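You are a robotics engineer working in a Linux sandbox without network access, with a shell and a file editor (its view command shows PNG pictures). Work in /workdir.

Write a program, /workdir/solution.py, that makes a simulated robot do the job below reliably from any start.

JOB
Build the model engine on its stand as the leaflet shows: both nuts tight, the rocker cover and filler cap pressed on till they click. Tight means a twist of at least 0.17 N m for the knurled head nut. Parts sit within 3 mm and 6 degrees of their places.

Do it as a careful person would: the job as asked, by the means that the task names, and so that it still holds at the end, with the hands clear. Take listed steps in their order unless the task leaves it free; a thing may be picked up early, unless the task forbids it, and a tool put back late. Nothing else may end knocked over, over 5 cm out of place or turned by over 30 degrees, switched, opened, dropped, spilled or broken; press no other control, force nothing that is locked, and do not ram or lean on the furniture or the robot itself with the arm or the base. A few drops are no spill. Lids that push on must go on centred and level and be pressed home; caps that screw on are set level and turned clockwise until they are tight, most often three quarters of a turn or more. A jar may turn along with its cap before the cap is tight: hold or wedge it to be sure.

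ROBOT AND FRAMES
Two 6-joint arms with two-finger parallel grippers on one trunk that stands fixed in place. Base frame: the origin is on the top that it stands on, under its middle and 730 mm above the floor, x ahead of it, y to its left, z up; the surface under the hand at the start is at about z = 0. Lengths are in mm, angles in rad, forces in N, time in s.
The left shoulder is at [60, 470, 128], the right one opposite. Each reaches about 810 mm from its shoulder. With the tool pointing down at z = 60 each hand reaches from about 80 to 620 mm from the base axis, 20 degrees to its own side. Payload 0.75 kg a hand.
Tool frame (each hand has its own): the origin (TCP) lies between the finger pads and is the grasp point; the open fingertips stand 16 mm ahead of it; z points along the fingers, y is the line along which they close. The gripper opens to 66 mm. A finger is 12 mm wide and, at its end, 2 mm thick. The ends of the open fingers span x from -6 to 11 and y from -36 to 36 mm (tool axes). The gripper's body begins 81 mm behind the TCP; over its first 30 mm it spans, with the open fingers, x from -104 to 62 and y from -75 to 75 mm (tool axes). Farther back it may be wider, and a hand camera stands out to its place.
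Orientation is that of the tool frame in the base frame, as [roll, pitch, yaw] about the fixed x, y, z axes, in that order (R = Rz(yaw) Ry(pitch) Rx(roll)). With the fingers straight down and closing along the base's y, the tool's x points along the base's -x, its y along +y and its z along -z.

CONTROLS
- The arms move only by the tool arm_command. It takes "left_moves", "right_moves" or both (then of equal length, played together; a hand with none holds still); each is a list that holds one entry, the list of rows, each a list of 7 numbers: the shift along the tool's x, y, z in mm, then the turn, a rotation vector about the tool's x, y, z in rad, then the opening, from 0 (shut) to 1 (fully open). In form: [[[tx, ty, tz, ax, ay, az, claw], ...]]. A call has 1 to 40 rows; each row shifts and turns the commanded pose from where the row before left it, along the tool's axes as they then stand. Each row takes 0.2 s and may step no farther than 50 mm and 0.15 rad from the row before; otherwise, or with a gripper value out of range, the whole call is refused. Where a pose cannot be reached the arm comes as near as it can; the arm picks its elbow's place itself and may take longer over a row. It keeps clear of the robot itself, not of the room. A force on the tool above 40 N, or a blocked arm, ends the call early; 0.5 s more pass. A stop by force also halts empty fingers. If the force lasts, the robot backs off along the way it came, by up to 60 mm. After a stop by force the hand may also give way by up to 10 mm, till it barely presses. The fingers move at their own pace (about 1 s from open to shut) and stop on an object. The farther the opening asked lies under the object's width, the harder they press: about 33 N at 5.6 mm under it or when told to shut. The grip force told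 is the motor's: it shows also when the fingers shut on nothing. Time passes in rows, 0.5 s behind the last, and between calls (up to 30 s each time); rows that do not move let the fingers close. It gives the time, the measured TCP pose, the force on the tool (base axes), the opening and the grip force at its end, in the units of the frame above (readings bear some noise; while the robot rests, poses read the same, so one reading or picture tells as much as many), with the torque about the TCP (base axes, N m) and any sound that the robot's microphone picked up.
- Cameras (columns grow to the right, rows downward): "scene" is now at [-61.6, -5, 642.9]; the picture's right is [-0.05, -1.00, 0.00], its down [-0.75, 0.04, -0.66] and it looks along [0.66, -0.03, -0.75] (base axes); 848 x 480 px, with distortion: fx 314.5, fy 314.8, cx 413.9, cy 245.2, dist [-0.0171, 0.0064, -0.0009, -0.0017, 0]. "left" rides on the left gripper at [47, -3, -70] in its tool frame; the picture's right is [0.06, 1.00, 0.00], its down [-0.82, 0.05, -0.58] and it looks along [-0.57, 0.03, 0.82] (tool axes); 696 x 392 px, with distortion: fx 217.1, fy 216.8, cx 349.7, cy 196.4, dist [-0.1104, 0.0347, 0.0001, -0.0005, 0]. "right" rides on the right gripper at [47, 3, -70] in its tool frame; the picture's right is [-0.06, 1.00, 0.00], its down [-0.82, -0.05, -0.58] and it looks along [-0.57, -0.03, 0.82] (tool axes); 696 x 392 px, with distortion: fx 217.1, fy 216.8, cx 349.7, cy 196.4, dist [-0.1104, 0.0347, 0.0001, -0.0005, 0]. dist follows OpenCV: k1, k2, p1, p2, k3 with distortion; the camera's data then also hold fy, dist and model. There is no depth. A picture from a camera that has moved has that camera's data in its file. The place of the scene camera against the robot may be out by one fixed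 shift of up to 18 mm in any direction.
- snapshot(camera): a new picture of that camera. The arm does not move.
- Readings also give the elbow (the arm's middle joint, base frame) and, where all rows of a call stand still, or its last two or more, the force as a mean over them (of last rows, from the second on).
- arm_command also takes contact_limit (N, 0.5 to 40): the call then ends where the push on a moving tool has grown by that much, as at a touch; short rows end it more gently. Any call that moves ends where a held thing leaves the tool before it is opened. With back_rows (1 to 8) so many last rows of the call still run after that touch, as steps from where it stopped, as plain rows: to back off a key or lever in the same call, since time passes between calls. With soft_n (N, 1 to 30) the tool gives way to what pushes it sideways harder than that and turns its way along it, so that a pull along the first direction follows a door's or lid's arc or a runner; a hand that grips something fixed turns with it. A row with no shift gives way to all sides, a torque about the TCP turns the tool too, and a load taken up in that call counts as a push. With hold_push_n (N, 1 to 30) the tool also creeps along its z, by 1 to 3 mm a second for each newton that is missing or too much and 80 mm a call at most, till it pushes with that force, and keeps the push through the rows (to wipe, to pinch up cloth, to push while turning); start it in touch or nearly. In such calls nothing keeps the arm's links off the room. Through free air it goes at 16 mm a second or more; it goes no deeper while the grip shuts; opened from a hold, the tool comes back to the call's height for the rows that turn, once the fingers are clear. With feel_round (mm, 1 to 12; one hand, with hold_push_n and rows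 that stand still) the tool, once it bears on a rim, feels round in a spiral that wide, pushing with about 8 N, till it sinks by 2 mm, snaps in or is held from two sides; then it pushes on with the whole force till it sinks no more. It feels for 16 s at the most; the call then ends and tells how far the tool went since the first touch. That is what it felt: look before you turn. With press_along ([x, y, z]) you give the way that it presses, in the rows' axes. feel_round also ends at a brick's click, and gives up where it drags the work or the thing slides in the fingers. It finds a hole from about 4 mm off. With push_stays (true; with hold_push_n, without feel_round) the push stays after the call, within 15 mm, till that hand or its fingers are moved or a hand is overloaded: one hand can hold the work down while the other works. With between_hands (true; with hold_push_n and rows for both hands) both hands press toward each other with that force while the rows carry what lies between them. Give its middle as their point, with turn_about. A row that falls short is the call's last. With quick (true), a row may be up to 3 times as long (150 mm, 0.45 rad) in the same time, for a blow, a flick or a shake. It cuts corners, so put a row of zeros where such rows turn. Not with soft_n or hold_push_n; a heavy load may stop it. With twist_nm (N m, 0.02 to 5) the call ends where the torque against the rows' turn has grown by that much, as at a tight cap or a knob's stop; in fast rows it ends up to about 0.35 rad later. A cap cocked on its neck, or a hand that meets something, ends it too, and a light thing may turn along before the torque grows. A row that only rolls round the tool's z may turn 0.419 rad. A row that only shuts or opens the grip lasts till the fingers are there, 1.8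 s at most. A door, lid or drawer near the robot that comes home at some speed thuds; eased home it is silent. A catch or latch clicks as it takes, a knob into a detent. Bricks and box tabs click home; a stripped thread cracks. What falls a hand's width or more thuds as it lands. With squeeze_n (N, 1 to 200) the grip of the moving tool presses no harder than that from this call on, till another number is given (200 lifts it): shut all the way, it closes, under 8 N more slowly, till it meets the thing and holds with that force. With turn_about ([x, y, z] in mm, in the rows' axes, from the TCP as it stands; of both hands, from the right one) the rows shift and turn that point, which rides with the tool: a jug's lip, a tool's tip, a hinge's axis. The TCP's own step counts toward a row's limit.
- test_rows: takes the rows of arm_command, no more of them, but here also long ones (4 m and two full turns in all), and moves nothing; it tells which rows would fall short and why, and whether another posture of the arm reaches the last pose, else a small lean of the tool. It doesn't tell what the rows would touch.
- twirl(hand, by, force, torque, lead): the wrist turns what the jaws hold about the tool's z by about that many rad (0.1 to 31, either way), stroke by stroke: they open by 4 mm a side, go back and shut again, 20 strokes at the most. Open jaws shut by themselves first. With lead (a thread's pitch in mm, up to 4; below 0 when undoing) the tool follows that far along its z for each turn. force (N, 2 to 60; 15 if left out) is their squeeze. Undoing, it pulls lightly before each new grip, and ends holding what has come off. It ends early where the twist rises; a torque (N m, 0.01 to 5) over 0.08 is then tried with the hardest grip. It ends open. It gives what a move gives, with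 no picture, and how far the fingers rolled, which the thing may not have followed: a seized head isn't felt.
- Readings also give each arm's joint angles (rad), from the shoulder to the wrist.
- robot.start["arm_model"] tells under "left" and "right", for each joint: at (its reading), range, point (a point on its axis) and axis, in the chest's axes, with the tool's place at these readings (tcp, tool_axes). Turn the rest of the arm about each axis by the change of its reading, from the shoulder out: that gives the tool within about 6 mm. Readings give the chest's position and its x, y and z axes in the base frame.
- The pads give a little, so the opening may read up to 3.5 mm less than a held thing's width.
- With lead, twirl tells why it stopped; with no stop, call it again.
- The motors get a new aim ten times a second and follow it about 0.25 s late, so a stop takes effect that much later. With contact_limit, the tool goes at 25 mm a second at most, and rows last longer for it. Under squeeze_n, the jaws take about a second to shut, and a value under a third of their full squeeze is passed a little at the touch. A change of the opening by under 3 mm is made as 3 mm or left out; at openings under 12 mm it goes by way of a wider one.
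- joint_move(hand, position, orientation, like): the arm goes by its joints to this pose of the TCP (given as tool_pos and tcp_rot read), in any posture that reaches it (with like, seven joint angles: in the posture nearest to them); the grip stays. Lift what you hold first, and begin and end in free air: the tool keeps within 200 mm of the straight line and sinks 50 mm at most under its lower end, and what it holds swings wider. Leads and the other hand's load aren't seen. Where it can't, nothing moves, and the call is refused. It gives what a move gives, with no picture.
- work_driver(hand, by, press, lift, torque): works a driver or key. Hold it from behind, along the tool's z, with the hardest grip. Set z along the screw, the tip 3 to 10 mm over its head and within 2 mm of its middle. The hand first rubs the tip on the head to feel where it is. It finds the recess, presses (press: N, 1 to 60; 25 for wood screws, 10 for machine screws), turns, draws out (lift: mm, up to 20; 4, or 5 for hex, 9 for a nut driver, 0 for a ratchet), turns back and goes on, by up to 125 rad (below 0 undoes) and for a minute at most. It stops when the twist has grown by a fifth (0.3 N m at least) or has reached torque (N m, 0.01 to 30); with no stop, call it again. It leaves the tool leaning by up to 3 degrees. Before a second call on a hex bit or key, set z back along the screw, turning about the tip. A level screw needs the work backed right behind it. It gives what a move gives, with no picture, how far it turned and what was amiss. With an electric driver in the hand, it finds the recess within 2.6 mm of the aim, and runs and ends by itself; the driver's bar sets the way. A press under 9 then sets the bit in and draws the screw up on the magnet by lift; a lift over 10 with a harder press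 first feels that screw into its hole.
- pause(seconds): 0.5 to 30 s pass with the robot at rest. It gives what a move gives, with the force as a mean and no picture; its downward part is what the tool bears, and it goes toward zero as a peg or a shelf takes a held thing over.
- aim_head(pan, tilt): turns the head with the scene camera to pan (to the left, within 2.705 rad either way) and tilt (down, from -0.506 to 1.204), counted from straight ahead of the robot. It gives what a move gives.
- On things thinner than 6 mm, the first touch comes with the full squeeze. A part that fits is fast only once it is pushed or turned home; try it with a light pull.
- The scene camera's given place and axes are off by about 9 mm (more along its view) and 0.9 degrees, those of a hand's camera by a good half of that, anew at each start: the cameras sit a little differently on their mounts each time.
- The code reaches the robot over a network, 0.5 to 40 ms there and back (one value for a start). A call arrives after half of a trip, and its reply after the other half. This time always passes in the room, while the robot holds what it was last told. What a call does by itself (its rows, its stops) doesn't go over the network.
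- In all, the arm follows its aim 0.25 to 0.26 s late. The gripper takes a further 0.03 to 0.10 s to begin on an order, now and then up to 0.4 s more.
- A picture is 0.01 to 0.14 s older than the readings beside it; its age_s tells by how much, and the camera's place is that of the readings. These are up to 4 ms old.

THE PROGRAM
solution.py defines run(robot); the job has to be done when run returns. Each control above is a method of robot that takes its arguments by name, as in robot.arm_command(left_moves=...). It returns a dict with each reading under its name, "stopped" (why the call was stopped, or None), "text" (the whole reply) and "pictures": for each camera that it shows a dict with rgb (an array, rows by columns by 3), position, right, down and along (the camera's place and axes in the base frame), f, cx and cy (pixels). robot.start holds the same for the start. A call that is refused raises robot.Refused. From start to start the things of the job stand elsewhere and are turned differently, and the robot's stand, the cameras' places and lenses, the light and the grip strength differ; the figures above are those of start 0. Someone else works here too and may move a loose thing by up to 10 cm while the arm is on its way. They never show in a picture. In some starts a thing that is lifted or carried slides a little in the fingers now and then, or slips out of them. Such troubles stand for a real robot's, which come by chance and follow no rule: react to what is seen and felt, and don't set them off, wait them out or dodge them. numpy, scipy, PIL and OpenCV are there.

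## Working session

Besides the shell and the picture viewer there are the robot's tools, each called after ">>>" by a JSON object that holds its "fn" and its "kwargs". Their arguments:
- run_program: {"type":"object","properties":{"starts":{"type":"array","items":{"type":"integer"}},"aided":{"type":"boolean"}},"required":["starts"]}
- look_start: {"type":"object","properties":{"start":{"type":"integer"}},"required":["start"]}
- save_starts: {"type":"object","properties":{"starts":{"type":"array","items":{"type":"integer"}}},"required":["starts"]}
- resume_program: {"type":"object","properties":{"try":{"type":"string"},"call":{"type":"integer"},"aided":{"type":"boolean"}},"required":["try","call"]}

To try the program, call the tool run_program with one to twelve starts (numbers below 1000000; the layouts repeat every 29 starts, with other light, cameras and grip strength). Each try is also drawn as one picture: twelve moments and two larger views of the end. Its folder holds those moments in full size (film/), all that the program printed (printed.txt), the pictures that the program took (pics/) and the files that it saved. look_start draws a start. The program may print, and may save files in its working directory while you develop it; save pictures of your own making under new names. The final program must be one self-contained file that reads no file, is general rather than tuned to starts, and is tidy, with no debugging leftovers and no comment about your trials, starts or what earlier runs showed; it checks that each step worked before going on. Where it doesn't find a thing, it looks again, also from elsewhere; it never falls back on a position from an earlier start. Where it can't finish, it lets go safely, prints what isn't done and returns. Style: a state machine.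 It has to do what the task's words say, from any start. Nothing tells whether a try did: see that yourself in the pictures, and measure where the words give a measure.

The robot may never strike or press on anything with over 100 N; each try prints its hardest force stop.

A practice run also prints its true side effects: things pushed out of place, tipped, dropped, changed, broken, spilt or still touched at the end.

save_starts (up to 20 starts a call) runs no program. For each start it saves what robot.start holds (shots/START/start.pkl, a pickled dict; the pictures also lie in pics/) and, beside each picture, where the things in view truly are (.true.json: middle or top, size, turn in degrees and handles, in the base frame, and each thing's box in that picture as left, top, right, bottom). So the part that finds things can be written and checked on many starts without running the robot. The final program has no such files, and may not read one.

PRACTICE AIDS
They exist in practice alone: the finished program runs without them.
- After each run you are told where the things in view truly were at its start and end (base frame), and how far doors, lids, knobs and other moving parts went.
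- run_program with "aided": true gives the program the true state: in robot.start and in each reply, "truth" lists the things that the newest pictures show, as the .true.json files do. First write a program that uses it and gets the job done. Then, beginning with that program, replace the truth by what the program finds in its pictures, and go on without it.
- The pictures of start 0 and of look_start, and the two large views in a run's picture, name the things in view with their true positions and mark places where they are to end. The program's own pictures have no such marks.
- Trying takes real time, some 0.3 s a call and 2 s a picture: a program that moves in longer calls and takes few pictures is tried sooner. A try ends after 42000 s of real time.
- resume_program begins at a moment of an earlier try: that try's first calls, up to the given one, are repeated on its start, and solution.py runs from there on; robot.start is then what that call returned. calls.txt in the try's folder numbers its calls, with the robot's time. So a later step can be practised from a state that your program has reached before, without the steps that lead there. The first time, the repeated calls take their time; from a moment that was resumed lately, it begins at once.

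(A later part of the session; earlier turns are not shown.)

```bash
cd /workdir && cat src/j_plan.py
```

```text
from i_finding import *
# ----------------------------------------------------------------------------
# Room for the hand, and ways through the air
# ----------------------------------------------------------------------------

PARKED = {'left': pose((270, 380, 230), DOWN), 'right': pose((300, -400, 230), DOWN)}


class Relief:
    """The height of everything on the table, in cells of 1 mm, widened by several margins."""

    CORNER, CELLS = np.array([-100.0, -700.0]), (850, 1400)
    MARGINS = (1, 3, 7, 14)
    CLUTTER, MAST = lattice((250, 400), (-700, 700), [150]), 55 * ring(12) + 700 * Z

    def __init__(self, world, *without, reserved=()):
        board = [lattice(*np.outer(BOARD_HALF, (-1, 1)), [BOARD_TOP]), self.CLUTTER] + FIXTURES.pieces()
        pieces = [apply(world.board.world, corners) for corners in board] + ROBOT.pieces() + [self.MAST, *reserved]
        pieces += [apply(part.world, corners) for part in {world.stand, world.leaflet, *world.present()} - {*without}
                   for corners in part.kind.shape.pieces() if not (part.mounted and part.name == 'gasket')]
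        heights = np.zeros(self.CELLS, np.int16)
        for corners in sorted(pieces, key=lambda corners: corners[:, 2].max()):
            hull = cv2.convexHull((corners[:, 1::-1] - self.CORNER[::-1]).round().astype(np.int32))
            cv2.fillConvexPoly(heights, hull, round(corners[:, 2].max()))
        self.maps = [cv2.dilate(heights, cv2.getStructuringElement(cv2.MORPH_ELLIPSE, (2 * m + 1,) * 2))
                     for m in self.MARGINS]

    def cells(self, points):
        cells = np.clip((points[..., :2] - self.CORNER + 0.5).astype(int), 0, np.array(self.CELLS) - 1)
        return cells[..., 0], cells[..., 1]

    def room(self, points, shyness=1.0):
        """The widest margin that the points keep; shyness is the share of it that they need below them too."""
        cells = self.cells(points)
        for margin, heights in zip(self.MARGINS[::-1], self.maps[::-1]):
            if (points[..., 2] - shyness * margin > heights[cells] - 0.6).all():
                return margin
        return 0

    def clearance(self, points):
        """How far points lie from the nearest thing that stands on the board or the table."""
        bare = self.maps[0] < BOARD_TOP + 3
        return cv2.distanceTransform(bare.astype(np.uint8), cv2.DIST_L2, 5)[self.cells(points)]


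def awkwardness(arm, relief, tool, rise, points):
    """A cost for working at a pose and coming to it from above; infinite where that can't be done."""
    if tool[2, 2] > -0.6 or abs(tool[2, 1]) > 0.35:
        return np.inf
    strain = arm.strain(pose(rise * Z) @ tool)
    if strain > 1:
        return np.inf
    strain = max(strain, arm.strain(tool))
    room = relief.room(apply(tool, points) + 3 * Z, np.clip((TIP - points[:, 2] - 8) / 40, 0, 1))
    if strain > 1 or not room:
        return np.inf
    return 2 * strain ** 2 + 3 / room + 0.1 * abs(arm.tool.motors_for(tool)[5]) + 3 * abs(tool[2, 1])


def lifted(arm, tool, height=0):
    """The pose raised to a height, and drawn in towards the shoulder as far as it takes to reach it."""
    tool = pose(max(height - tool[2, 3], 0) * Z) @ tool
    wrist = apply(tool, -arm.linkage.links[2] * Z) - arm.linkage.shoulder
    beyond = length(wrist[:2]) - np.sqrt(max((arm.WRIST_REACH - 0.5) ** 2 - wrist[2] ** 2, 0))
    return pose(-max(beyond, 0) * unit(wrist * (1, 1, 0))) @ tool


def leaned(arm, tool, point):
    """The pose leant outward about a point of the tool, as far as it takes to reach it with a little to spare."""
    pivot, wrist = apply(tool, [point, -arm.linkage.links[2] * Z])
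    beyond = max(length(wrist - arm.linkage.shoulder) - arm.WRIST_REACH + 4, 0)
    lever = cross(wrist - pivot, unit(wrist - arm.linkage.shoulder))
    return pose(pivot, rot(-beyond * lever / (lever @ lever))) @ pose(-pivot) @ tool


def air_way(arm, relief, goal, points):
    """Motor angles that go up as far as needed, across and down to the goal."""
    here, best = arm.tool.world, None
    lowest = min(here[2, 3], goal[2, 3], 300)
    if length((goal - here)[:2, 3]) > 40:
        lowest = max(lowest, 80 - (points @ here[2, :3]).min())
    for height in np.arange(lowest, 330, 25):
        up, over = lifted(arm, here, height), lifted(arm, goal, height)
        shares = np.linspace(0, 1, 6)
        rise = [arm.tool.motors_for(blend(here, up, s)) for s in shares]
        fall = [arm.tool.motors_for(blend(over, goal, s)) for s in shares]
        way = np.vstack([rise[:-1], np.linspace(rise[-1], fall[0], 50), fall[1:]])
        tools = np.array([arm.tool.world_at(q) for q in way])
        rooms = [relief.room(apply(tool, points)) for tool in tools[5:-5]]
        cost = np.mean(1 / (np.array(rooms) + 0.01)) + height / 5000
        if best is None or cost < best[0]:
            best = cost, way, tools
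        if min(rooms) == relief.MARGINS[-1]:
            break
    _, way, tools = best
    steps = np.array([twist_of(inverse(a) @ b) for a, b in zip(tools, tools[1:])])
    rows = np.r_[0, np.cumsum(np.maximum(length(steps[:, :3]) / 40, length(steps[:, 3:]) / 0.13) + 1e-6)]
    ticks = np.arange(int(rows[-1]) + 3)
    ticks = np.cumsum(np.minimum(np.minimum(ticks + 1, ticks[::-1] + 0.4), 2.4))
    return np.array([np.interp(ticks / ticks[-1] * rows[-1], rows, q) for q in way.T]).T


def fly(world, arm, goal):
    """Takes a hand, with what it holds, through the air to a pose; nothing may pass between its fingers."""
    held = next((part for part in world.present() if part.parent is arm.tool), None)
    width = round(max(arm.width, arm.opening))
    between = [finger_points(share * width, side, 3) for share, side in product((0.2, 0.6), (-1, 1))]
    points = np.vstack([hand_points(width), *between])
    if held:
        points = np.vstack([points, apply(held.local, held.kind.shape.filling(10))])
    arm.follow(air_way(arm, Relief(world, held), goal, points), 1)


def park(world, but=None):
    for arm in world.arms:
        if arm is not but and length((arm.tool.world - PARKED[arm.side])[:3, 3]) > 45:
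            fly(world, arm, PARKED[arm.side])


def viewpoint(world, place, lowest=85, unlike=(), subject=None):
    """An arm and a pose from which its camera sees a place from close by, and not from where it was seen before."""
    options, relief = [], Relief(world)
    screens = [(part.kind.shape, inverse(part.world)) for part in world.present()
               if part is not subject and length(part.middle - place) < 160]
    around = place + 12 * ring(6)
    for arm in world.arms:
        for turn, lean, height in lattice((0, -50, 50, -100, 100, -140, 140), (0, 20, 35), lowest + np.r_[0, 30, 80]):
            axes = rot(bearing(place - arm.linkage.shoulder) * Z) @ rot(-lean * DEG * Y) @ rot(turn * DEG * Z) @ DOWN
            tool = lifted(arm, pose(place + height * Z - axes @ (-0.15 * height, 0, height) * (1, 1, 0), axes))
            eye = (tool @ arm.camera.local)[:3, 3]
            cost = awkwardness(arm, relief, tool, 0, hand_points(WIDEST) + 15 * Z) + length(eye - place) / 50
            cost += lean / 60 + length((tool - arm.tool.world)[:3, 3]) / 700 + abs(turn) / 300
            cost += sum(3 * shape.hides(apply(into, around), apply(into, eye), 0).mean() for shape, into in screens)
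            cost += sum(5 * max(0.7 - length(unit(eye - place) - unit(old - place)), 0) for old in unlike)
            options.append((cost, arm, tool))
    options.sort(key=lambda option: option[0])
    return next(((arm, tool) for cost, arm, tool in options if cost < np.inf and arm.may_go(tool)), (None, None))


def visit(world, place, *focus, **how):
    """Looks at a place with a hand's camera; gives nothing where none can get there."""
    arm, tool = viewpoint(world, place, **how)
    if arm:
        park(world, arm)
        arm.opening = WIDEST
        fly(world, arm, tool)
        return world.look(arm, *focus)


# ----------------------------------------------------------------------------
# Planning how to take a part and where to put it
# ----------------------------------------------------------------------------


@dataclass(eq=False)
class Grasp:
    tool: np.ndarray    # the tool's pose in the part's frame
    cost: float


def grasps_of(kind, leans):
    """The hand leans about the line of closing; beyond 30 degrees it takes a part by the very tips."""
    grasps = []
    for lean, lowest in product(np.multiply(leans, DEG), {kind.lowest, max(kind.lowest, 0)}):
        depth = (kind.pinch - lowest - 5 * abs(np.sin(lean))) / np.cos(lean) if abs(lean) < 31 * DEG else 5.0
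        tool = pose((kind.along, 0, kind.pinch), DOWN @ rot(lean * Y)) @ pose((-2.5, 0, depth - TIP))
        seen_end_on = kind.height > 50 and 15 * DEG < lean < 45 * DEG
        cost = 3 * abs(lean) + 2 * seen_end_on + 3 * (lowest > kind.lowest)
        grasps.append(Grasp(tool, cost))
    return grasps


def opening_for(kind):
    return min(kind.width + 14, WIDEST)


@dataclass
class Move:
    """A part's way from one pose to another in one grip."""
    cost: float = np.inf
    part: Part = None
    arm: Arm = None
    grasp: Grasp = None
    start: np.ndarray = None
    goal: np.ndarray = None
    mounts: bool = False


def cheapest(moves):
    return min([Move(), *moves], key=lambda move: move.cost)


class Planner:
    def __init__(self, world, part, seat=None):
        self.world, self.part, self.kind, self.seat = world, part, part.kind, seat
        self.relief = Relief(world, part)
        self.grasps = grasps_of(part.kind, (0, 10, -10, 20, -20, 30, -30) + (40, -40) * (part.kind.ways == 2))

    def easiest(self, arm, grasp, choices, opening, rise):
        """Of some poses of the part, each with a cost of its own, the easiest in a grasp."""
        best = np.inf, None
        for cost, place in choices:
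            if cost + 0.25 < best[0]:
                cost += awkwardness(arm, self.relief, place @ grasp.tool, rise, hand_points(opening))
                if cost < best[0] and arm.may_go(place @ grasp.tool):
                    best = cost, place
        return best

    def takings(self, start, grasps):
        """The ways to pick the part up from a pose."""
        if self.kind.ways == ROUND and abs(start[2, 2]) < 0.99:
            start = start @ spin(bearing(start[2]))
        choices = [(0, start @ turn) for turn in self.kind.alike]
        for arm, grasp in product(self.world.arms, grasps):
            cost, place = self.easiest(arm, grasp, choices, opening_for(self.kind), 40)
            if cost < np.inf:
                yield Move(cost, self.part, arm, grasp, place)

    @cached_property
    def mountings(self):
        kind = self.kind
        choices = [(0, self.seat @ pose(kind.rest * Z) @ turn) for turn in kind.alike]
        return {(arm, grasp): self.easiest(arm, grasp, choices, kind.width + 7, kind.depth - kind.rest + 13)
                for arm, grasp in product(self.world.arms, self.grasps)}

    def direct(self, start):
        moves = []
        for move in self.takings(start, self.grasps):
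            cost, goal = self.mountings[move.arm, move.grasp]
            moves.append(replace(move, cost=move.cost + cost + move.grasp.cost, goal=goal, mounts=True))
        return cheapest(moves)

    def free_places(self, reserved):
        places, relief = apply(self.world.board.world, BOARD_GRID), Relief(self.world, self.part, reserved=reserved)
        to_edge = (BOARD_HALF - np.abs(BOARD_GRID[:, :2])).min(1)
        room, chosen = np.minimum(relief.clearance(places), to_edge + 10) - self.kind.size, []
        while len(chosen) < 8 and room.max() > (28 if len(chosen) > 3 else 8):
            chosen.append(places[room.argmax()])
            room[length(places - chosen[-1]) < 75] = 0
        return chosen

    def resting(self, place, tilt):
        """The part's poses at a place, with a tilt, for all headings."""
        axes = rot(tilt * Y)
        tilted = pose(-(self.kind.shape.corners @ axes.T)[:, 2].min() * Z - axes[0, 2] * self.kind.pinch * X, axes)
        return [pose(place) @ spin(heading * DEG) @ tilted for heading in range(0, 360, 15)]

    def set_down(self, takings, choices):
        choices, best = sorted(choices, key=lambda choice: choice[0]), Move()
        for move in takings:
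            if move.cost < best.cost:
                cost, goal = self.easiest(move.arm, move.grasp, choices, opening_for(self.kind), 40)
                if goal is not None:
                    cost += sum(4 * (1 + (end @ move.grasp.tool)[2, 2]) for end in (move.start, goal))
                    best = cheapest([best, replace(move, cost=move.cost + cost, goal=goal)])
        return best

    def detour(self, *reserved):
        """A move that stands the part up where it can be mounted from, or else lays it where it can be stood up."""
        kind, places = self.kind, self.free_places(reserved)
        round_grasps = grasps_of(kind, np.arange(-180, 180, 7.5))
        takings = list(self.takings(self.part.world, round_grasps if kind.ways == ROUND else self.grasps))
        foot = length(kind.shape.corners[kind.shape.corners[:, 2] < 1, :2]).min()
        slack = min(0.35 * np.arctan2(foot, kind.height / 2), 15 * DEG)
        upright = []
        for place in places:
            onward = self.direct(pose(place) @ spin(bearing(self.seat[:3, 0]))).cost
            for share in (0, 0.5, -0.5, 1, -1) if kind.ways == ROUND else [0]:
                upright += [(onward + 1.5 * abs(share) + length(place - self.part.middle) / 600, goal)
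                            for goal in self.resting(place, share * slack)]
        move = self.set_down(takings, upright)
        if move.cost < 9 or kind.ways != ROUND:
            return move
        halfway = grasps_of(kind, (45, -45))
        lying = [(2 * cheapest(self.takings(goal, halfway)).cost, goal) for place in places
                 for goal in self.resting(place, 90 * DEG)]
        laid = self.set_down(takings, lying + [(cost, goal @ spin(np.pi)) for cost, goal in lying])
        return cheapest([move, replace(laid, cost=laid.cost + 6)])

    def next_move(self):
        if tilt_of(self.part.world) < 7 * DEG:
            move = self.direct(self.part.world)
            if move.cost < 6 or (move.arm and self.kind.has_holder):
                return move
            return cheapest([move, self.detour()])
        return self.detour()


FINGERTIP = np.array([2.5, WIDEST / 2 + 2, TIP])


def piston_push(world, mouth):
    """An arm, its axes and the fingertip with which it can go down a bore."""
    relief, options = Relief(world), []
    for arm, side, lean, heading in product(world.arms, (-1, 1), (0, 12, -12), range(0, 360, 15)):
        tip, axes = FINGERTIP * (1, side, 1), mouth[:3, :3] @ rot(heading * DEG * Z) @ DOWN @ rot(lean * DEG * Y)
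        tool = pose(mouth[:3, 3] - axes @ tip, axes)
        travel = twist_of(inverse(arm.tool.world) @ tool)
        cost = awkwardness(arm, relief, pose(5 * Z) @ tool, 25, hand_points(WIDEST)) + abs(lean) / 10
        options.append((cost + length(travel[:3]) / 400 + length(travel[3:]) / 8, arm, axes, tip))
    cost, arm, axes, tip = min(options, key=lambda option: option[0])
    return arm if cost < np.inf else None, axes, tip


def over_nut(seat, roll):
    """The tool's pose for turning a nut, with the fingertips about as high as the valve gear."""
    return seat @ pose((6 + TIP) * Z) @ spin(roll) @ pose(NIL, DOWN)


def outward(arm, seat):
    return bearing(seat[:3, 3] - arm.linkage.shoulder) - bearing(seat[:3, 0])


def turning_strain(arm, seat):
    return arm.strain(pose(10 * Z) @ over_nut(seat, outward(arm, seat)))


class StandPlanner:
    """Plans a small shift of the stand, where the large parts and the nuts could not be reached on it otherwise."""

    SHIFTS, TURNS = np.vstack([r * ring(24) for r in (20, 30, 42, 60, 80)]), (0, 12, -12, 24, -24, 36, -36)
    BULK, SUPPORTS = STAND.shape.filling(10), np.vstack([0.9 * STAND.shape.corners[:8:2], NIL])

    def __init__(self, world):
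        self.world, self.start, self.needs = world, world.stand.world, []
        self.small = [part for part in world.present() if part.kind.ways == ROUND]
        self.relief = Relief(world, world.stand, *self.small)
        for part in world.present():
            if part.kind.host == 'stand' and part.kind.ways != ROUND:
                planner, over = Planner(world, part), pose(part.kind.seats[0]) @ pose((part.kind.depth + 15) * Z)
                self.needs.append([(move.arm, over @ turn @ move.grasp.tool) for turn in part.kind.alike
                                   for move in planner.takings(part.world, planner.grasps)])

    def strain(self, place):
        nuts = [min(turning_strain(arm, place @ pose((x, 0, HEAD_TOP))) for arm in self.world.arms) for x in STUDS]
        return max(nuts + [min(arm.strain(place @ tool) for arm, tool in need) for need in self.needs if need])

    def stays_level(self, place):
        """Neither its feet nor its middle may come up to the board's edge, from either side."""
        before, after = (np.array([self.world.edge_near(point)[1] for point in apply(end, self.SUPPORTS)])
                         for end in (self.start, place))
        return (after * np.sign(before) > np.minimum(np.abs(before), (12, 12, 12, 12, 40)) - 1).all()

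    def swept(self, place):
        return np.vstack([apply(blend(self.start, place, share), self.BULK) for share in (0.5, 1)])

    def in_the_way(self, place):
        swept = self.swept(place)[:, None, :2]
        return [part for part in self.small if length(part.middle - place[:3, 3]) < 200
                and length(swept - apply(part.world, part.kind.shape.corners)[:, :2]).min() < 9]

    def next_move(self, bearable):
        """The shift, or first the move of a small part that is in its way; none while the strain is bearable."""
        world, now, choices = self.world, self.strain(self.start), []
        if now < bearable:
            return Move()
        for shift, turn in product(self.SHIFTS, self.TURNS):
            goal = pose(self.start[:3, 3] + shift, rot(turn * DEG * Z) @ self.start[:3, :3])
            room = self.stays_level(goal) and self.relief.room(self.swept(goal) + 6 * Z, 0)
            if room >= 7 and (after := self.strain(goal)) < min(now - 0.1, 0.9):
                choices.append((4 * after ** 2 + length(shift) / 40 + abs(turn) / 25 + 7 / room
                                + 3 * (len(self.in_the_way(goal)) + (length(shift) > 45) + (abs(turn) > 25)), goal))
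        planner = Planner(world, world.stand)
        planner.relief = Relief(world)
        takings = list(planner.takings(self.start, planner.grasps))
        planner.relief = self.relief
        move = planner.set_down(takings, choices)
        if move.arm and (obstacles := self.in_the_way(move.goal)):
            return Planner(world, obstacles[0], move.goal @ pose(STUD_TOP * Z)).detour(self.swept(move.goal))
        return move
```

```bash
cd /workdir && cat src/l_handling.py
```

```text
from k_scout import *
# ----------------------------------------------------------------------------
# Handling one part
# ----------------------------------------------------------------------------

SLID = spread((3.5, 0.4, 3), (1.5, 8, 1.5))
HARDEST = 33.0  # N: more than any push fit takes
TIGHT, TIGHT_ENOUGH = 0.25, 0.21  # N m: the 0.17 that are asked for, with margins for the reading


class Setback(Exception):
    """A step did not work out."""


class Handling:
    OFFSETS = lattice(*[np.arange(-4, 4.1, 0.25)] * 2, [0])

    def __init__(self, world, move, seat):
        self.world, self.move, self.arm, self.part, self.kind = world, move, move.arm, move.part, move.part.kind
        self.host, self.spot = world.named(self.kind.host or 'stand'), pose(seat)
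        self.idle_twists = [0.07]

    @property
    def seat(self):
        return self.host.world @ self.spot

    def jolted(self, by=0.7):
        """The stand is light, and any touch may have moved it."""
        self.world.stand.loosen(spread((by, by, 0.05), (0.05, 0.05, 0.4)))

    def rise(self, by):
        here = self.arm.tool.world
        self.arm.go(lifted(self.arm, here, here[2, 3] + by), 12, 1)

    def grip_pose(self):
        tool = self.kind.most_like(self.part.world, self.move.start) @ self.move.grasp.tool
        tips = apply(tool, np.vstack([hand_points(self.kind.width), hand_points(opening_for(self.kind))]))
        margin = 0 if self.kind.thin else 1.5
        return pose(max((self.world.floor_at(tips) + margin - tips[:, 2]).max(), 0) * Z) @ tool

    def reach(self):
        """Brings the open hand over the part, and tells whether it still lies there."""
        arm, part = self.arm, self.part
        park(self.world, arm)
        arm.opening, planned = opening_for(self.kind), self.grip_pose()
        clear = max(self.kind.height - self.kind.lowest, 18)
        fly(self.world, arm, lifted(arm, pose((clear + 35) * Z) @ planned))
        leeway = ROLLED if self.kind.ways == ROUND else SHIFTED
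        seen = self.world.look(arm, (part, leeway)).shows(part)
        if length((self.grip_pose() - planned)[:3, 3]) > 15:
            return False
        arm.go(lifted(arm, pose((clear + (8 if seen else 20)) * Z) @ self.grip_pose()), still=1)
        part.found = self.world.look(arm, (part, leeway)).shows(part)
        return part.found and length((self.grip_pose() - planned)[:3, 3]) < 15

    def take(self):
        arm, part, kind = self.arm, self.part, self.kind
        arm.go(pose(8 * Z) @ self.grip_pose(), 10, 1)
        self.world.look(arm, (part, ROLLED / 2))
        goal = self.grip_pose()
        arm.go(goal, 4)
        miss = (arm.tool.world - goal)[:3, 3]
        for _ in range(4):
            if length(miss[:2]) > 1.8 or abs(miss[2]) > 2:
                miss = arm.settle(goal)
        if kind.thin:
            arm.push(pose(-2 * Z) @ goal)
        ideal = inverse(goal) @ part.world
        print('      take', (arm.tool.world - goal)[:3, 3], arm.force)  # DEBUG
        arm.jaws(0, kind.squeeze)
        if not -4.5 < arm.width - kind.width < 2.5:
            arm.jaws(opening_for(kind))
            self.rise(40)
            part.found = False
            raise Setback(f'the fingers did not close on the {kind.name}')
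        part.hand_to(arm.tool)
        arm.heard = ''
        part.loosen(spread((0.7, 1.5, 0.5), (1, 1, 1.5)), part.pivot)
        part.oversize.loosen(0.5)
        part.pin(arm.tool, ideal, spread((50, 0.2, 50), (1, 90, 0.4)), part.pivot)
        self.world.look(arm, (part, 0.7 * SLID))
        if kind is not STAND:
            self.rise(35)
            self.watch()

    def watch(self, *others):
        """Sees whether the part is still in the hand, and how it sits there."""
        if self.arm.width < self.kind.width - 7:
            raise Setback(f'the {self.kind.name} slipped out of the fingers')
        self.part.loosen(spread((0.2, 0.03, 0.2), (0.1, 0.5, 0.05)), self.part.pivot)
        return self.world.look(self.arm, (self.part, SLID), *others)

    def sink(self, point, height, target, most=0, stride=12):
        """Takes a point of the tool down till a height has fallen to a target, and pushes harder where held back."""
        arm, down, force = self.arm, -self.seat[:3, 2], 0
        creep = arm.CREEP * unit((arm.tool.world[:3, 3] - arm.linkage.shoulder) * (1, 1, 0))
        axes = arm.tool.world[:3, :3]
        while height() > target and force <= max(most, 2.5) and arm.force[2] < HARDEST and not self.clicked:
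            if force and self.skidded:
                break
            before = height()
            step = np.clip(before - target + 2, 3, min(stride, 6) if force else stride)
            goal = pose(apply(arm.tool.world, point) + step * down - creep - axes @ point, axes)
            arm.push(goal, force * down, point)
            print(f'      sink {step:.1f} F{force} -> {height():.1f}', self.miss()[0], arm.force, round(length(rotvec(axes.T @ arm.tool.world[:3, :3])) / DEG, 1))  # DEBUG
            if before - height() < 0.35 * step:
                force += 2.5 if force < 5 else 5
            else:
                axes, force = arm.tool.world[:3, :3], force * (force >= 5)
        return height()

    def lower(self, target, most=0, stride=12):
        return self.sink(self.part.local[:3, 3], self.height, target, most, stride)

    @property
    def clicked(self):
        """Whether the part has snapped home, and has not popped out since."""
        return self.kind.clicks and self.arm.heard.rfind('snap') > self.arm.heard.rfind('pop')

    @property
    def skidded(self):
        """Whether a small part is sliding off the rim of its seat, where a harder push would tip it in the fingers."""
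        return (self.part.held and self.move.mounts and not self.kind.spans_studs
                and self.height() > self.kind.depth - 2.5 and length(self.miss()[0]) > 2.4)

    def release(self, parent, opening):
        self.part.hand_to(parent)
        self.arm.jaws(opening)

    def holding_at(self, place):
        """The tool's pose that holds the part at a place, as it now sits in the fingers."""
        return leaned(self.arm, place @ inverse(self.part.local), self.part.local[:3, 3])

    def set_down(self):
        arm, part, move = self.arm, self.part, self.move
        goal = self.kind.most_like(move.goal, move.goal @ move.grasp.tool @ part.local)
        fly(self.world, arm, self.holding_at(pose(22 * Z) @ goal))
        self.watch()
        arm.go(self.holding_at(pose(5 * Z) @ goal), 6)
        self.sink(NIL, lambda: part.world[2, 3] - goal[2, 3], -1, stride=4)
        self.release(GROUND, opening_for(self.kind))
        lying, axis = tilt_of(goal) > 45 * DEG, part.world[:3, 2]
        settled = pose(NIL, rot(swing(axis, unit(axis * (1, 1, 0)) if lying else Z))) @ part.world
        settled[:3, 3] = *part.world[:2, 3], goal[2, 3] if lying else min(goal[2, 3], BOARD_TOP)
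        part.put(GROUND, settled, spread(0.4, 0.3))
        part.loosen(NUDGED, part.pivot)
        self.rise(45)
        part.found = self.world.look(arm, (part, 2 * ROLLED)).shows(part)

    def turn_back(self):
        """Changes the move, so that the part goes back to where it was taken from."""
        self.move = replace(self.move, goal=self.move.start, mounts=False)

    def drag(self):
        """Slides the stand along the board, as it is too heavy to lift."""
        arm, stand, force = self.arm, self.part, 3
        goal = self.move.goal @ inverse(stand.local)
        heading = unit((goal - arm.tool.world)[:3, 3] * (1, 1, 0))
        while (left := (goal - arm.tool.world)[:3, 3] @ heading) > 9 and force <= 15:
            arm.push(blend(arm.tool.world, goal, min(20 / left, 1)), force * heading, TIP * Z)
            print(f'      drag F{force} {left:.0f}', (goal - arm.tool.world)[:3, 3], arm.force)  # DEBUG
            force += 1.5 * ((goal - arm.tool.world)[:3, 3] @ heading > left - 4)
        self.release(GROUND, WIDEST)
        stand.loosen(spread((4, 4, 1), (0.7, 0.7, 2)))
        self.rise(60)
        stand.found = self.world.look(arm, (stand, SHIFTED)).shows(stand)

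    def height(self):
        return (inverse(self.seat) @ self.part.world)[2, 3]

    def over_seat(self, height):
        planned = self.move.goal @ self.move.grasp.tool @ self.part.local
        return self.holding_at(self.kind.most_like(self.seat, planned) @ pose(height * Z))

    def miss(self):
        """How far the part's underside is off to the side of its seat, and by how much it is turned."""
        ideal = self.kind.most_like(self.seat, self.part.world) @ pose(self.height() * Z)
        return (self.part.world - ideal)[:3, 3], rotvec(self.part.world[:3, :3] @ ideal[:3, :3].T)[2]

    def watch_seat(self):
        return self.watch((self.world.stand, NUDGED), (self.host, None))

    def sees_seat(self):
        return any(map(self.watch_seat().shows, (self.world.stand, self.host)))

    def carry(self):
        """Brings the part over its seat, and finds that with the hand's camera."""
        arm, world, depth = self.arm, self.world, self.kind.depth
        if not (view := world.look(None)).shows(world.stand):
            view.track(world.stand, SHIFTED, 0.55)
        fly(world, arm, self.over_seat(depth + 30))
        if not self.sees_seat():
            if not any(world.look(eye, (world.stand, SHIFTED)).shows(world.stand) for eye in (None, arm)):
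                raise Setback('the stand is not where it was')
            fly(world, arm, self.over_seat(depth + 30))
            self.watch_seat()
        if self.kind.spans_studs:
            for side in (-55, 55):
                arm.go(lifted(arm, pose(side * self.seat[:3, 1]) @ self.over_seat(depth + 22)), still=1)
                self.watch_seat()
            arm.go(self.over_seat(depth + 22))
        arm.go(self.over_seat(depth + 12), 10, 1)
        self.watch_seat()
        self.watch_from_afar()

    def watch_from_afar(self):
        """The scene camera sees from the side how a large part hangs in the fingers."""
        if self.kind.ways != ROUND and self.host is self.world.stand:
            self.world.look(None, (self.part, SLID))

    def align(self, offset):
        """Holds the part just over its seat, so far off to the side."""
        for attempt in range(6):
            self.arm.come_down(pose(offset) @ self.over_seat(self.kind.depth + 5))
            self.watch_seat()
            aside, twist = self.miss()
            print('   align', offset, aside, round(twist / DEG, 1), round(self.height() - self.kind.depth, 1))  # DEBUG
            if length(aside - offset) + 0.7 * self.kind.size * abs(twist) < 0.8 + 0.15 * attempt:
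                return
        if length(aside - offset) > 4:
            self.arm.aim_known = False
            raise Setback(f'the {self.kind.name} could not be held over its seat')

    def learn_from_rim(self):
        """A part that has met the rim of its seat shows at what height it truly is."""
        self.watch_seat()
        print('   rim', round(self.height() - self.kind.depth, 1), self.miss()[0], end='')  # DEBUG
        if -2 < self.height() - self.kind.depth < 5:
            self.part.oversize.loosen()
            relative = pose((self.kind.depth - self.height()) * Z) @ inverse(self.host.world) @ self.part.world
            self.part.pin(self.host, relative, spread((50, 50, 0.5), 90))
        print(' ->', round(self.height() - self.kind.depth, 1), self.miss()[0], round(100 * self.part.oversize.share, 1))  # DEBUG

    def thread(self, force):
        """Works the part down over the tips of the studs, and tells whether it is past their shoulders."""
        kind, past = self.kind, self.kind.depth - STUD_TIP - 5
        self.lower(kind.depth - 4.5, force, 5)
        self.watch_seat()
        for _ in range(9):
            print('   thread', round(self.height() - past - 5, 1), round(self.askew(), 1), self.miss()[0])  # DEBUG
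            if not (kind.rest + 3 if kind.rest else past) < self.upper_end() < kind.depth - 3:
                break
            if self.askew() > 2.5:
                self.level()
            self.arm.wiggle(-4.5 * self.seat[:3, 2] - np.clip(self.miss()[0], -1.2, 1.2), self.part.local[:3, 3])
            self.watch_seat()
        return self.upper_end() < past

    def slide_in(self, force):
        """Lets the part down onto its seat and presses it home, and tells whether it went all the way."""
        kind, play = self.kind, 12 if self.kind.spans_studs else max(4.5, self.kind.height / 8)
        if kind.spans_studs:
            started = self.thread(force)
        else:
            started = self.lower(kind.depth - 4, force) <= kind.depth - (2.5 if kind.clicks else 4) or self.clicked
        if kind.name == 'gasket' or not started:
            return started and length(self.miss()[0]) < 6
        if kind.rest:
            self.lower(kind.rest + 1.5, kind.force + 5)
        elif length(self.miss()[0]) < play + 0.5 and (kind.clicks or 1.5 < self.lower(-3, 5) < 12):
            self.lower(-3, 40 if kind.clicks else 15 if kind.spans_studs else 25, 5)
        self.jolted(max(length(self.miss()[0]) / 2, 0.7))
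        self.watch_seat()
        print('   end', round(self.height(), 1), self.miss()[0], round(self.askew(), 1))  # DEBUG
        if kind.clicks:
            return self.clicked
        return self.height() < kind.rest + 4 and length(self.miss()[0]) < play and self.askew() < 6

    def askew(self):
        """By how much the part's one end is higher than its middle."""
        return self.kind.size * abs((inverse(self.seat) @ self.part.world)[2, 0])

    def upper_end(self):
        return self.height() + self.askew()

    def level(self):
        """A part that is held back at one end tips in the fingers, and would jam on the studs."""
        self.arm.push(pose(self.miss()[0] / 2) @ self.over_seat(self.upper_end() + 1))

    def back_out(self):
        if self.kind.spans_studs:
            self.level()
        self.rise(self.kind.depth + 10 - self.height())

    def get_clear(self):
        if self.move.mounts and length(self.miss()[0]) < 12 and self.height() < self.kind.depth + 5:
            self.back_out()
        self.rise(15)

    def leave_on_seat(self):
        kind, gasket = self.kind, self.world.named('gasket')
        self.release(self.host, kind.width + 8)
        self.part.seat_at(self.spot, spread((0.4, 0.4, 0.2 + kind.rest / 3), 0.4))
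        if kind.name == 'head':
            gasket.seat_at(pose(gasket.kind.seats[0]), spread(0.4, 0.4))

    def insert(self):
        """Tries the likeliest untried place for the seat, allowing for how the hand drifted on its last ways down."""
        chance, drift = (1 + (length(self.OFFSETS) / 1.2) ** 2) ** -2, NIL
        for attempt in range(4 if self.kind.clicks else 7 if self.kind.ways == ROUND else 10):
            self.align(self.OFFSETS[chance.argmax()] - drift)
            aside = self.miss()[0]
            if self.slide_in(min(5 * (attempt + (not self.kind.clicks)), self.kind.force)):
                return self.leave_on_seat()
            self.jolted()
            self.learn_from_rim()
            drift = (drift + np.clip(self.miss()[0] - aside, -3, 3) * (self.height() > self.kind.depth - 3)) / 2
            chance *= 1 - 0.85 * np.exp(-(length(self.OFFSETS - aside - drift) / 1.1) ** 2)
            self.back_out()
            self.watch_from_afar()
            if not self.sees_seat():
                self.carry()
        raise Setback(f'the {self.kind.name} would not go onto its seat')

    def in_place(self):
        """A gasket may still hang on the studs, as the head takes it down; a nut on its thread can only be too high."""
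        off = twist_of(inverse(self.spot) @ self.kind.most_like(self.part.local, self.spot))
        print('   seated', self.part.found, off * (1, 1, 1, 57, 57, 57))  # DEBUG
        if self.kind.name == 'gasket':
            return length(off[:2]) < 3 and off[2] < self.kind.depth - 8
        if self.kind.name == 'nut':
            return off[2] < 4
        return length(off[:3]) < 4 and length(off[3:]) < 7 * DEG

    def look_at_seat(self):
        """Looks for the part on its seat, from other sides too where it is not seen in place."""
        world, part = self.world, self.part
        sought = (part, spread((2, 2, 4), 4)) if self.kind.ways == ROUND else (part, spread((10, 5, 4), 4), 0.56)
        focus, eyes, seen = ((world.stand, NUDGED), sought), [], False
        self.rise(45)
        self.jolted()
        view = world.look(self.arm, *focus)
        while view:
            print('   share', round(view.fits[part].share, 2))  # DEBUG
            seen |= view.shows(part)
            eyes.append(view.camera.world[:3, 3])
            if (seen and self.in_place()) or len(eyes) == 3:
                break
            view = visit(world, apply(part.world, part.kind.height * Z), *focus, lowest=60, unlike=eyes, subject=part)
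        return seen

    def write_off(self):
        """Takes a part that has left the fingers as loose, unless it is on its seat and needs no pressing home."""
        part, kind = self.part, self.kind
        over_seat = self.move.mounts and length(self.miss()[0]) < 5
        if over_seat:
            part.hand_to(self.host)
            part.seat_at(self.spot, spread((0.7, 0.7, 1 + kind.rest / 2), 1))
        part.found = over_seat and self.look_at_seat()
        part.mounted = part.found and length(self.miss()[0]) < 3 and (kind.name == 'piston' or not kind.force)
        if not part.mounted:
            part.hand_to(GROUND)

    def push_piston(self):
        """Pushes the piston down its bore with one fingertip, and tells whether it is down."""
        world, kind, bore = self.world, self.kind, self.spot[0, 3]
        self.rise(45)
        arm, axes, tip = piston_push(world, self.host.world @ pose((bore, 0, self.host.kind.height)))
        if not arm:
            raise Setback('no finger can reach into the bore')
        self.arm, arm.opening, self.spot = arm, WIDEST, pose((bore, 0, BORES[bore]))

        def over(height):
            return pose(apply(self.host.world, (bore, 0, self.host.kind.height + height)) - axes @ tip, axes)

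        park(world, arm)
        fly(world, arm, lifted(arm, over(kind.rest + 30)))
        world.look(arm, (world.stand, NUDGED), (self.host, None))
        for _ in range(4):
            arm.come_down(goal := over(kind.rest + 3))
            if length((arm.tool.world - goal)[:2, 3]) < 1.3:
                break
        self.jolted()
        self.part.seat_at(self.spot, spread((0.4, 0.4, 1.5), 0.4))
        return self.sink(tip, lambda: apply(inverse(self.seat) @ arm.tool.world, tip)[2] - kind.height, 1.2, 20) < 3

    def round_nut(self, higher=0):
        heading = bearing((inverse(self.seat) @ self.arm.tool.world)[:3, 1]) - np.pi / 2
        higher += np.clip(self.height() / 2, 0, 3)
        return leaned(self.arm, pose(higher * Z) @ over_nut(self.seat, heading), TIP * Z)

    def face_nut(self):
        """Brings the hand that reaches it best upright over the nut."""
        self.rise(25)
        self.arm = min(self.world.arms, key=lambda arm: turning_strain(arm, self.seat) - 0.3 * (arm is self.arm))
        self.arm.opening = opening_for(self.kind)
        park(self.world, self.arm)
        fly(self.world, self.arm, lifted(self.arm, pose(25 * Z) @ over_nut(self.seat, outward(self.arm, self.seat))))

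    def clear_roll(self, first):
        """The first angle of the last joint at which the open fingers pass beside the valve gear."""
        closing = bearing((inverse(self.seat) @ self.arm.tool.world)[:3, 1]) + self.arm.motors[5]
        return next(roll for roll in first + np.arange(0, np.pi, 0.05) if abs(np.sin(closing - roll)) > 0.75)

    def clear_of_head(self):
        return apply(inverse(self.seat) @ self.arm.tool.world, TIP * Z)[2] > 2.5

    def take_nut(self, first):
        """Turns the open hand back well above the valve gear, and closes it lightly on the nut, clear of the head."""
        arm = self.arm
        for higher in (14, 18, 22):
            arm.go(self.round_nut(higher), 6)
            if free := (arm.tool.world - self.round_nut())[2, 3] > 8:
                break
        arm.opening = opening_for(self.kind)
        if not free or arm.roll(self.clear_roll(first)):
            raise Setback('the hand did not come free of the nut')
        self.jolted()
        self.part.loosen(spread((0, 0, 0.6), 0))
        self.world.look(arm, (self.world.stand, NUDGED), (self.part, None))
        for attempt in range(8):
            miss = arm.settle(self.round_nut())
            print('      nut miss', miss, self.part.local[:3, 3], arm.force[2])  # DEBUG
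            if length(miss[:2]) < 1.3 + 0.2 * attempt and miss[2] < 1.7 + 0.12 * attempt and self.clear_of_head():
                arm.jaws(0, 8)
                if self.clear_of_head():
                    break
                arm.jaws(opening_for(self.kind))
        else:
            raise Setback('the fingers did not get round the nut')
        if arm.width < self.kind.width - 6:
            raise Setback('the fingers did not close on the nut')

    def stroke(self, slowly):
        """Runs the nut down by most of a turn in a light grip, and tells whether it met resistance."""
        self.take_nut(-2.8)
        stopped = self.arm.roll(2.8, 0.17 if slowly else 0.41, twist_nm=0.07)
        print('   stroke', round(self.arm.motors[5], 2), self.arm.moment[2], self.arm.width, (inverse(self.seat) @ self.arm.tool.world)[:3, 3])  # DEBUG
        if not stopped:
            self.idle_twists.append(self.arm.moment[2])
        self.arm.jaws(self.kind.width + 8)
        return bool(stopped) or self.idle_twists[-1] > np.median(self.idle_twists) + 0.08

    def tighten(self):
        """Turns the nut in small steps in the hardest grip, and tells whether it got tight."""
        self.take_nut(-2.4)
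        self.arm.jaws(0)
        arm, twists, last = self.arm, [0.0], self.arm.aim[5] + 2.5
        arm.push(arm.tool.world, -8 * self.seat[:3, 2], TIP * Z)
        while arm.aim[5] < last and np.mean(twists[-2:]) < TIGHT and arm.width > self.kind.width - 6:
            if arm.roll(arm.aim[5] + np.clip(TIGHT - twists[-1], 0.04, 0.2 if twists[1:] else 0.1)):
                break
            twists.append(float(arm.moment[2] - np.median(self.idle_twists)))
            if twists[-1] > TIGHT / 2:
                last = min(last, arm.aim[5] + 0.9)
        print('   tighten', np.round(twists, 2).tolist())  # DEBUG
        arm.jaws(self.kind.width + 8)
        return np.mean(sorted(twists)[-2:]) >= TIGHT_ENOUGH
```

```bash
cd /workdir && cat src/m_job.py; cat dev/fell.py dev/x_fall.py
```

```text
from l_handling import *
# ----------------------------------------------------------------------------
# The job, as a state machine: each state does one thing and names the next
# ----------------------------------------------------------------------------


class Job:
    MOST_SETBACKS, MOST_MOVES, MOST_PLACES, MOST_STROKES = 5, 10, 45, 16

    def __init__(self, robot):
        self.robot, self.world = robot, World(robot)
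        self.scout = Scout(self.world)
        self.steps = [(kind, seat) for kind in KINDS for seat in kind.seats]
        self.handling, self.trouble = None, ''
        self.setbacks = self.moves = self.drags = self.strokes = 0

    def run(self, state):
        while state:
            try:
                state = state()
            except (Setback, Stopped, self.robot.Refused) as trouble:
                print('Setback:', trouble)
                self.trouble, self.setbacks = str(trouble), self.setbacks + 1
                if state == self.finish:
                    break
                state = self.recover if self.setbacks <= self.MOST_SETBACKS else self.finish
            if state and any('crash' in arm.heard for arm in self.world.arms):
                state = self.give_up('something was heard to break')
        if self.steps:
            print(f'Given up ({self.trouble}). Not done:', ', '.join(kind.name for kind, _ in self.steps))
        else:
            print('The engine is built.')

    def give_up(self, trouble):
        self.trouble = trouble
        return self.finish

    def survey(self):
        for arm in self.world.arms:
            arm.take_aim(arm.linkage.angles(PARKED[arm.side]))
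        for pan in (0.0, 0.25, -0.25):
            self.scout.survey(pan)
            if self.world.stand.found and self.world.named('radiator').found:
                break
        return self.calibrate if self.world.stand.found else self.give_up('the stand was not found')

    def calibrate(self):
        for arm in self.world.arms:
            if not arm.calibrated:
                park(self.world, arm)
                if self.scout.calibrate(arm) < 4:
                    raise Setback(f'the {arm.side} camera did not see the parts')
                arm.calibrated = True
        return self.search

    def search(self):
        if self.scout.missing(large=True):
            park(self.world)
            self.scout.survey(0.15 * (self.setbacks % 3 - 1))
        if not self.world.stand.found:
            raise Setback('the stand was not found')
        self.scout.search(self.MOST_PLACES)
        if not self.loose_parts():
            raise Setback(f'no {self.steps[0][0].name} was found')
        return self.choose

    def loose_parts(self):
        return [part for part in self.world.present() if part.kind is self.steps[0][0] and not part.mounted]

    def choose(self):
        if not self.steps:
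            return self.finish
        world, (kind, seat), self.handling = self.world, self.steps[0], None
        if not self.loose_parts() or not world.stand.found:
            return self.search
        self.moves += 1
        if self.moves > self.MOST_MOVES:
            return self.give_up(f'the {kind.name} could not be brought to its place')
        move = StandPlanner(world).next_move(0.8 + 0.1 * self.drags) if kind is KINDS[0] else Move()
        if not move.arm:
            place = world.named(kind.host).world @ pose(seat)
            for part in sorted(self.loose_parts(), key=lambda part: (round(tilt_of(part.world)), part.middle[0])):
                move = Planner(world, part, place).next_move()
                if move.arm:
                    break
            else:
                for part in self.loose_parts():
                    part.found = False
                raise Setback(f'the {kind.name} is out of reach')
        self.handling, self.strokes = Handling(world, move, seat), 0
        return self.pick

    def pick(self):
        handling = self.handling
        if not handling.reach():
            return self.choose if handling.part.found else self.search
        handling.take()
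        if handling.kind is STAND:
            return self.drag
        return self.insert if handling.move.mounts else self.set_down

    def drag(self):
        self.drags += 1
        self.handling.drag()
        return self.choose

    def set_down(self):
        self.handling.set_down()
        return self.choose if self.handling.part.found else self.search

    def insert(self):
        self.handling.carry()
        self.handling.insert()
        return self.fasten()

    def fasten(self):
        return {'piston': self.push, 'nut': self.screw}.get(self.handling.kind.name, self.check)

    def push(self):
        if not self.handling.push_piston():
            raise Setback('the piston stuck in its bore')
        return self.check

    def screw(self):
        self.strokes += 1
        if self.strokes == 1:
            self.handling.face_nut()
        if self.strokes > self.MOST_STROKES:
            return self.give_up('the nut did not get tight')
        return self.tighten if self.handling.stroke(slowly=self.strokes > 5) or self.strokes > 9 else self.screw

    def tighten(self):
        return self.check if self.handling.tighten() else self.screw

    def check(self):
        """Sees that the part sits in its place; one that went home but does not show is sought on the table."""
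        handling, part = self.handling, self.handling.part
        part.found = seen = handling.look_at_seat()
        if not seen:
            self.scout.search(5)
            if not part.mounted:
                raise Setback(f'the {part.name} fell off its seat')
        part.found = True
        if (seen and not handling.in_place()) or (part.kind.clicks and not handling.clicked):
            if part.name != 'nut':
                part.hand_to(GROUND)
                part.mounted = False
            raise Setback(f'the {part.name} is not home')
        if not seen:
            print(f'The {part.name} was felt to go home and is not on the table, but does not show on its seat.')
        self.steps.pop(0)
        self.handling, self.setbacks, self.moves = None, 0, 0
        return self.choose

    def recover(self):
        """Frees the hands after a setback, and takes the job up again where it stands."""
        if not all(arm.calibrated for arm in self.world.arms):
            return self.calibrate if self.world.stand.found else self.survey
        handling = self.handling
        if handling is None:
            return self.search
        arm, part = handling.arm, handling.part
        arm.read(self.robot.pause(seconds=1.0))
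        if part.held and part.kind is not STAND and arm.width > part.kind.width - 7:
            handling.get_clear()
            if part.kind.ways == ROUND or (self.setbacks % 2 == 0 and not part.kind.has_holder):
                handling.turn_back()
            return self.insert if handling.move.mounts else self.set_down
        arm.jaws(max(arm.opening, part.kind.width + 8))
        if part.held:
            handling.write_off()
        if part.mounted:
            return self.fasten()
        handling.rise(30)
        return self.choose if part.found else self.search

    def finish(self):
        """Puts down what is still in a hand, and takes the hands clear."""
        handling = self.handling
        if handling and handling.part.held and handling.kind is STAND:
            handling.release(GROUND, WIDEST)
        elif handling and handling.part.held:
            handling.turn_back()
            handling.set_down()
        if self.world.board.found:
            park(self.world)


def run(robot):
    job = Job(robot)
    job.run(job.survey)
# dataset of dropped parts (run 056)
import sys,json,glob,pickle,time
sys.path[:0]=['/workdir/dev','/workdir/src']
import x_job,harness
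from m_job import *
def pics(R):
    L=[l.split() for l in open(R+'/calls.txt')];snaps=[int(l[0]) for l in L if l[-1]=='snapshot']
    F=sorted((f for f in glob.glob(R+'/pics/[0-9]*.png') if '/000_' not in f),key=lambda f:int(f.split('/')[-1].split('_')[0]));return dict(zip(snaps[::-1],F[::-1]))
def cases(prefix='056'):
    for R in sorted(glob.glob(f'/workdir/runs/{prefix}_*')):
        S=pickle.load(open(R+'/fell.pkl','rb'))
        for name in dict.fromkeys(s[0] for s in S): yield R,name,[s[1] for s in S if s[0]==name],[s[2] for s in S if s[0]==name][0]
def data(R,n):
    f=pics(R)[n];d=json.load(open(f[:-3]+'json'));d['rgb']=cv2.imread(f)[...,::-1].copy();return d,f.split('_')[-1][:-4]
def view(R,n):
    job,_=pickle.load(open(f'{R}/ck/{n}.pkl','rb'));x_job.relink(job);w=job.world;d,cam=data(R,n)
    return View(w,w.scene if cam=='scene' else [a for a in w.arms if a.side==cam][0].camera,d),d
def crop(v,d,c,im=None,r=110,size=220):
    p=v.picture.project(apply(inverse(v.camera.world),np.array(c,float)));im=d['rgb'][...,::-1] if im is None else im
    return cv2.resize(cv2.getRectSubPix(np.ascontiguousarray(im),(2*r,2*r),tuple(map(float,p))),(size,size),interpolation=cv2.INTER_CUBIC)
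if __name__=='__main__':
    T=[]
    for R,name,ns,t in cases():
        if t['tilt']>8 and name in sys.argv[1:]:
            for n in ns[1:3]:
                v,d=view(R,n);im=crop(v,d,t['centre']);cv2.putText(im,f"{R[-3:]} {n} T{t['tilt']}",(2,12),0,.45,(0,255,255));T.append(im)
    T+=[T[0]*0]*(-len(T)%6);cv2.imwrite('/tmp/a.png',np.vstack([np.hstack(T[i:i+6]) for i in range(0,len(T),6)]))
# landing experiment: drop large parts during the carry, then photograph them (aided)
from x_job import *
import x_job
def drop(h,rng,twisted):
    arm=h.arm;w=h.world;u=rng.uniform(0.35,0.6 if twisted else 0.9)
    pts=np.vstack([hand_points(round(arm.width)),apply(h.part.local,h.kind.shape.filling(10))])
    way=air_way(arm,Relief(w,h.part),h.over_seat(h.kind.depth+30),pts);way=way[:int(len(way)*u)+1]
    if twisted:
        at=arm.tool.world_at(way[-1]);at[2,3]=max(at[2,3],150)
        for i in range(200):
            goal=at@pose(NIL,rot(np.r_[rng.uniform(-75,75),rng.uniform(-30,30),0]*DEG))
            if arm.strain(goal)<.5 and tilt_of(goal@h.part.local)>(55-i/5)*DEG and Relief(w,h.part).room(apply(goal,pts))>=7: fly(w,arm,goal);break
        rows=[[0.]*7]
    else: rows=arm.rows_to(arm.aims_for(way))
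    arm.opening=min(h.kind.width+12,66);rows[-1][6]=arm.claw;arm.play(rows+[[0.]*6+[arm.claw]])
    if twisted: arm.go(lifted(arm,arm.tool.world@pose(-35*Z)))
    arm.read(w.robot.pause(seconds=1.5));return u
def true_of(name):
    return next((t for t in REC[0].truth if tname(t['name'])==name),None)
def body(robot,obj):
    s=int(os.getcwd().split('start')[-1]);rng=np.random.default_rng(s)
    job=Job(robot);w=job.world;K={k.name:k for k in KINDS};step=lambda n:(K[n],K[n].seats[0])
    STOP[0]=lambda job,name:name=='choose';job.run(job.survey)
    STOP[0]=None;shots=[]
    for n in ['block','radiator','rocker cover','head']:
        try:
            job.steps=[step(n)];p=w.named(n);host=w.named(p.kind.host)
            seat=w.stand.world@pose(HEAD_TOP*Z if n=='rocker cover' else p.kind.seats[0])
            move=Planner(w,p,seat).next_move()
            if not move.mounts: print('SKIP',n);continue
            h=Handling(w,move,p.kind.seats[0])
            if n=='rocker cover': h.host=w.stand;h.spot=pose(HEAD_TOP*Z)
            if not h.reach(): print('SKIP2',n);continue
            h.take();tw=n!='radiator' and rng.uniform()<.8;u=drop(h,rng,tw);at=p.middle.copy();p.hand_to(GROUND);p.found=False;w.view(h.arm);t=true_of(n);h.rise(30);park(w);w.view(None);t=true_of(n) or t
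            if not t: visit(w,at*(1,1,0)+20*Z,lowest=170);t=true_of(n)
            if not t: print('FELL',n,round(u,2),'unseen',file=sys.__stdout__);continue
            c=np.array(t['centre']);print('FELL',n,tw,round(u,2),apply(inverse(w.stand.world),c).round(),t['foot_top_z'],'T',t['tilt'],h.arm.heard)
            eyes=[]
            for i in range(4):
                v=visit(w,c,(w.board,None),lowest=130-i%2*25,unlike=eyes) if i else w.look(None,(w.board,None))
                if v:
                    if i: eyes.append(v.camera.world[:3,3])
                    checkpoint((job,'search'));shots.append((n,REC[0].n,t))
            park(w)
        except (Setback,Stopped) as e: print('ERR',n,e);break
    pickle.dump(shots,open('fell.pkl','wb'))
```

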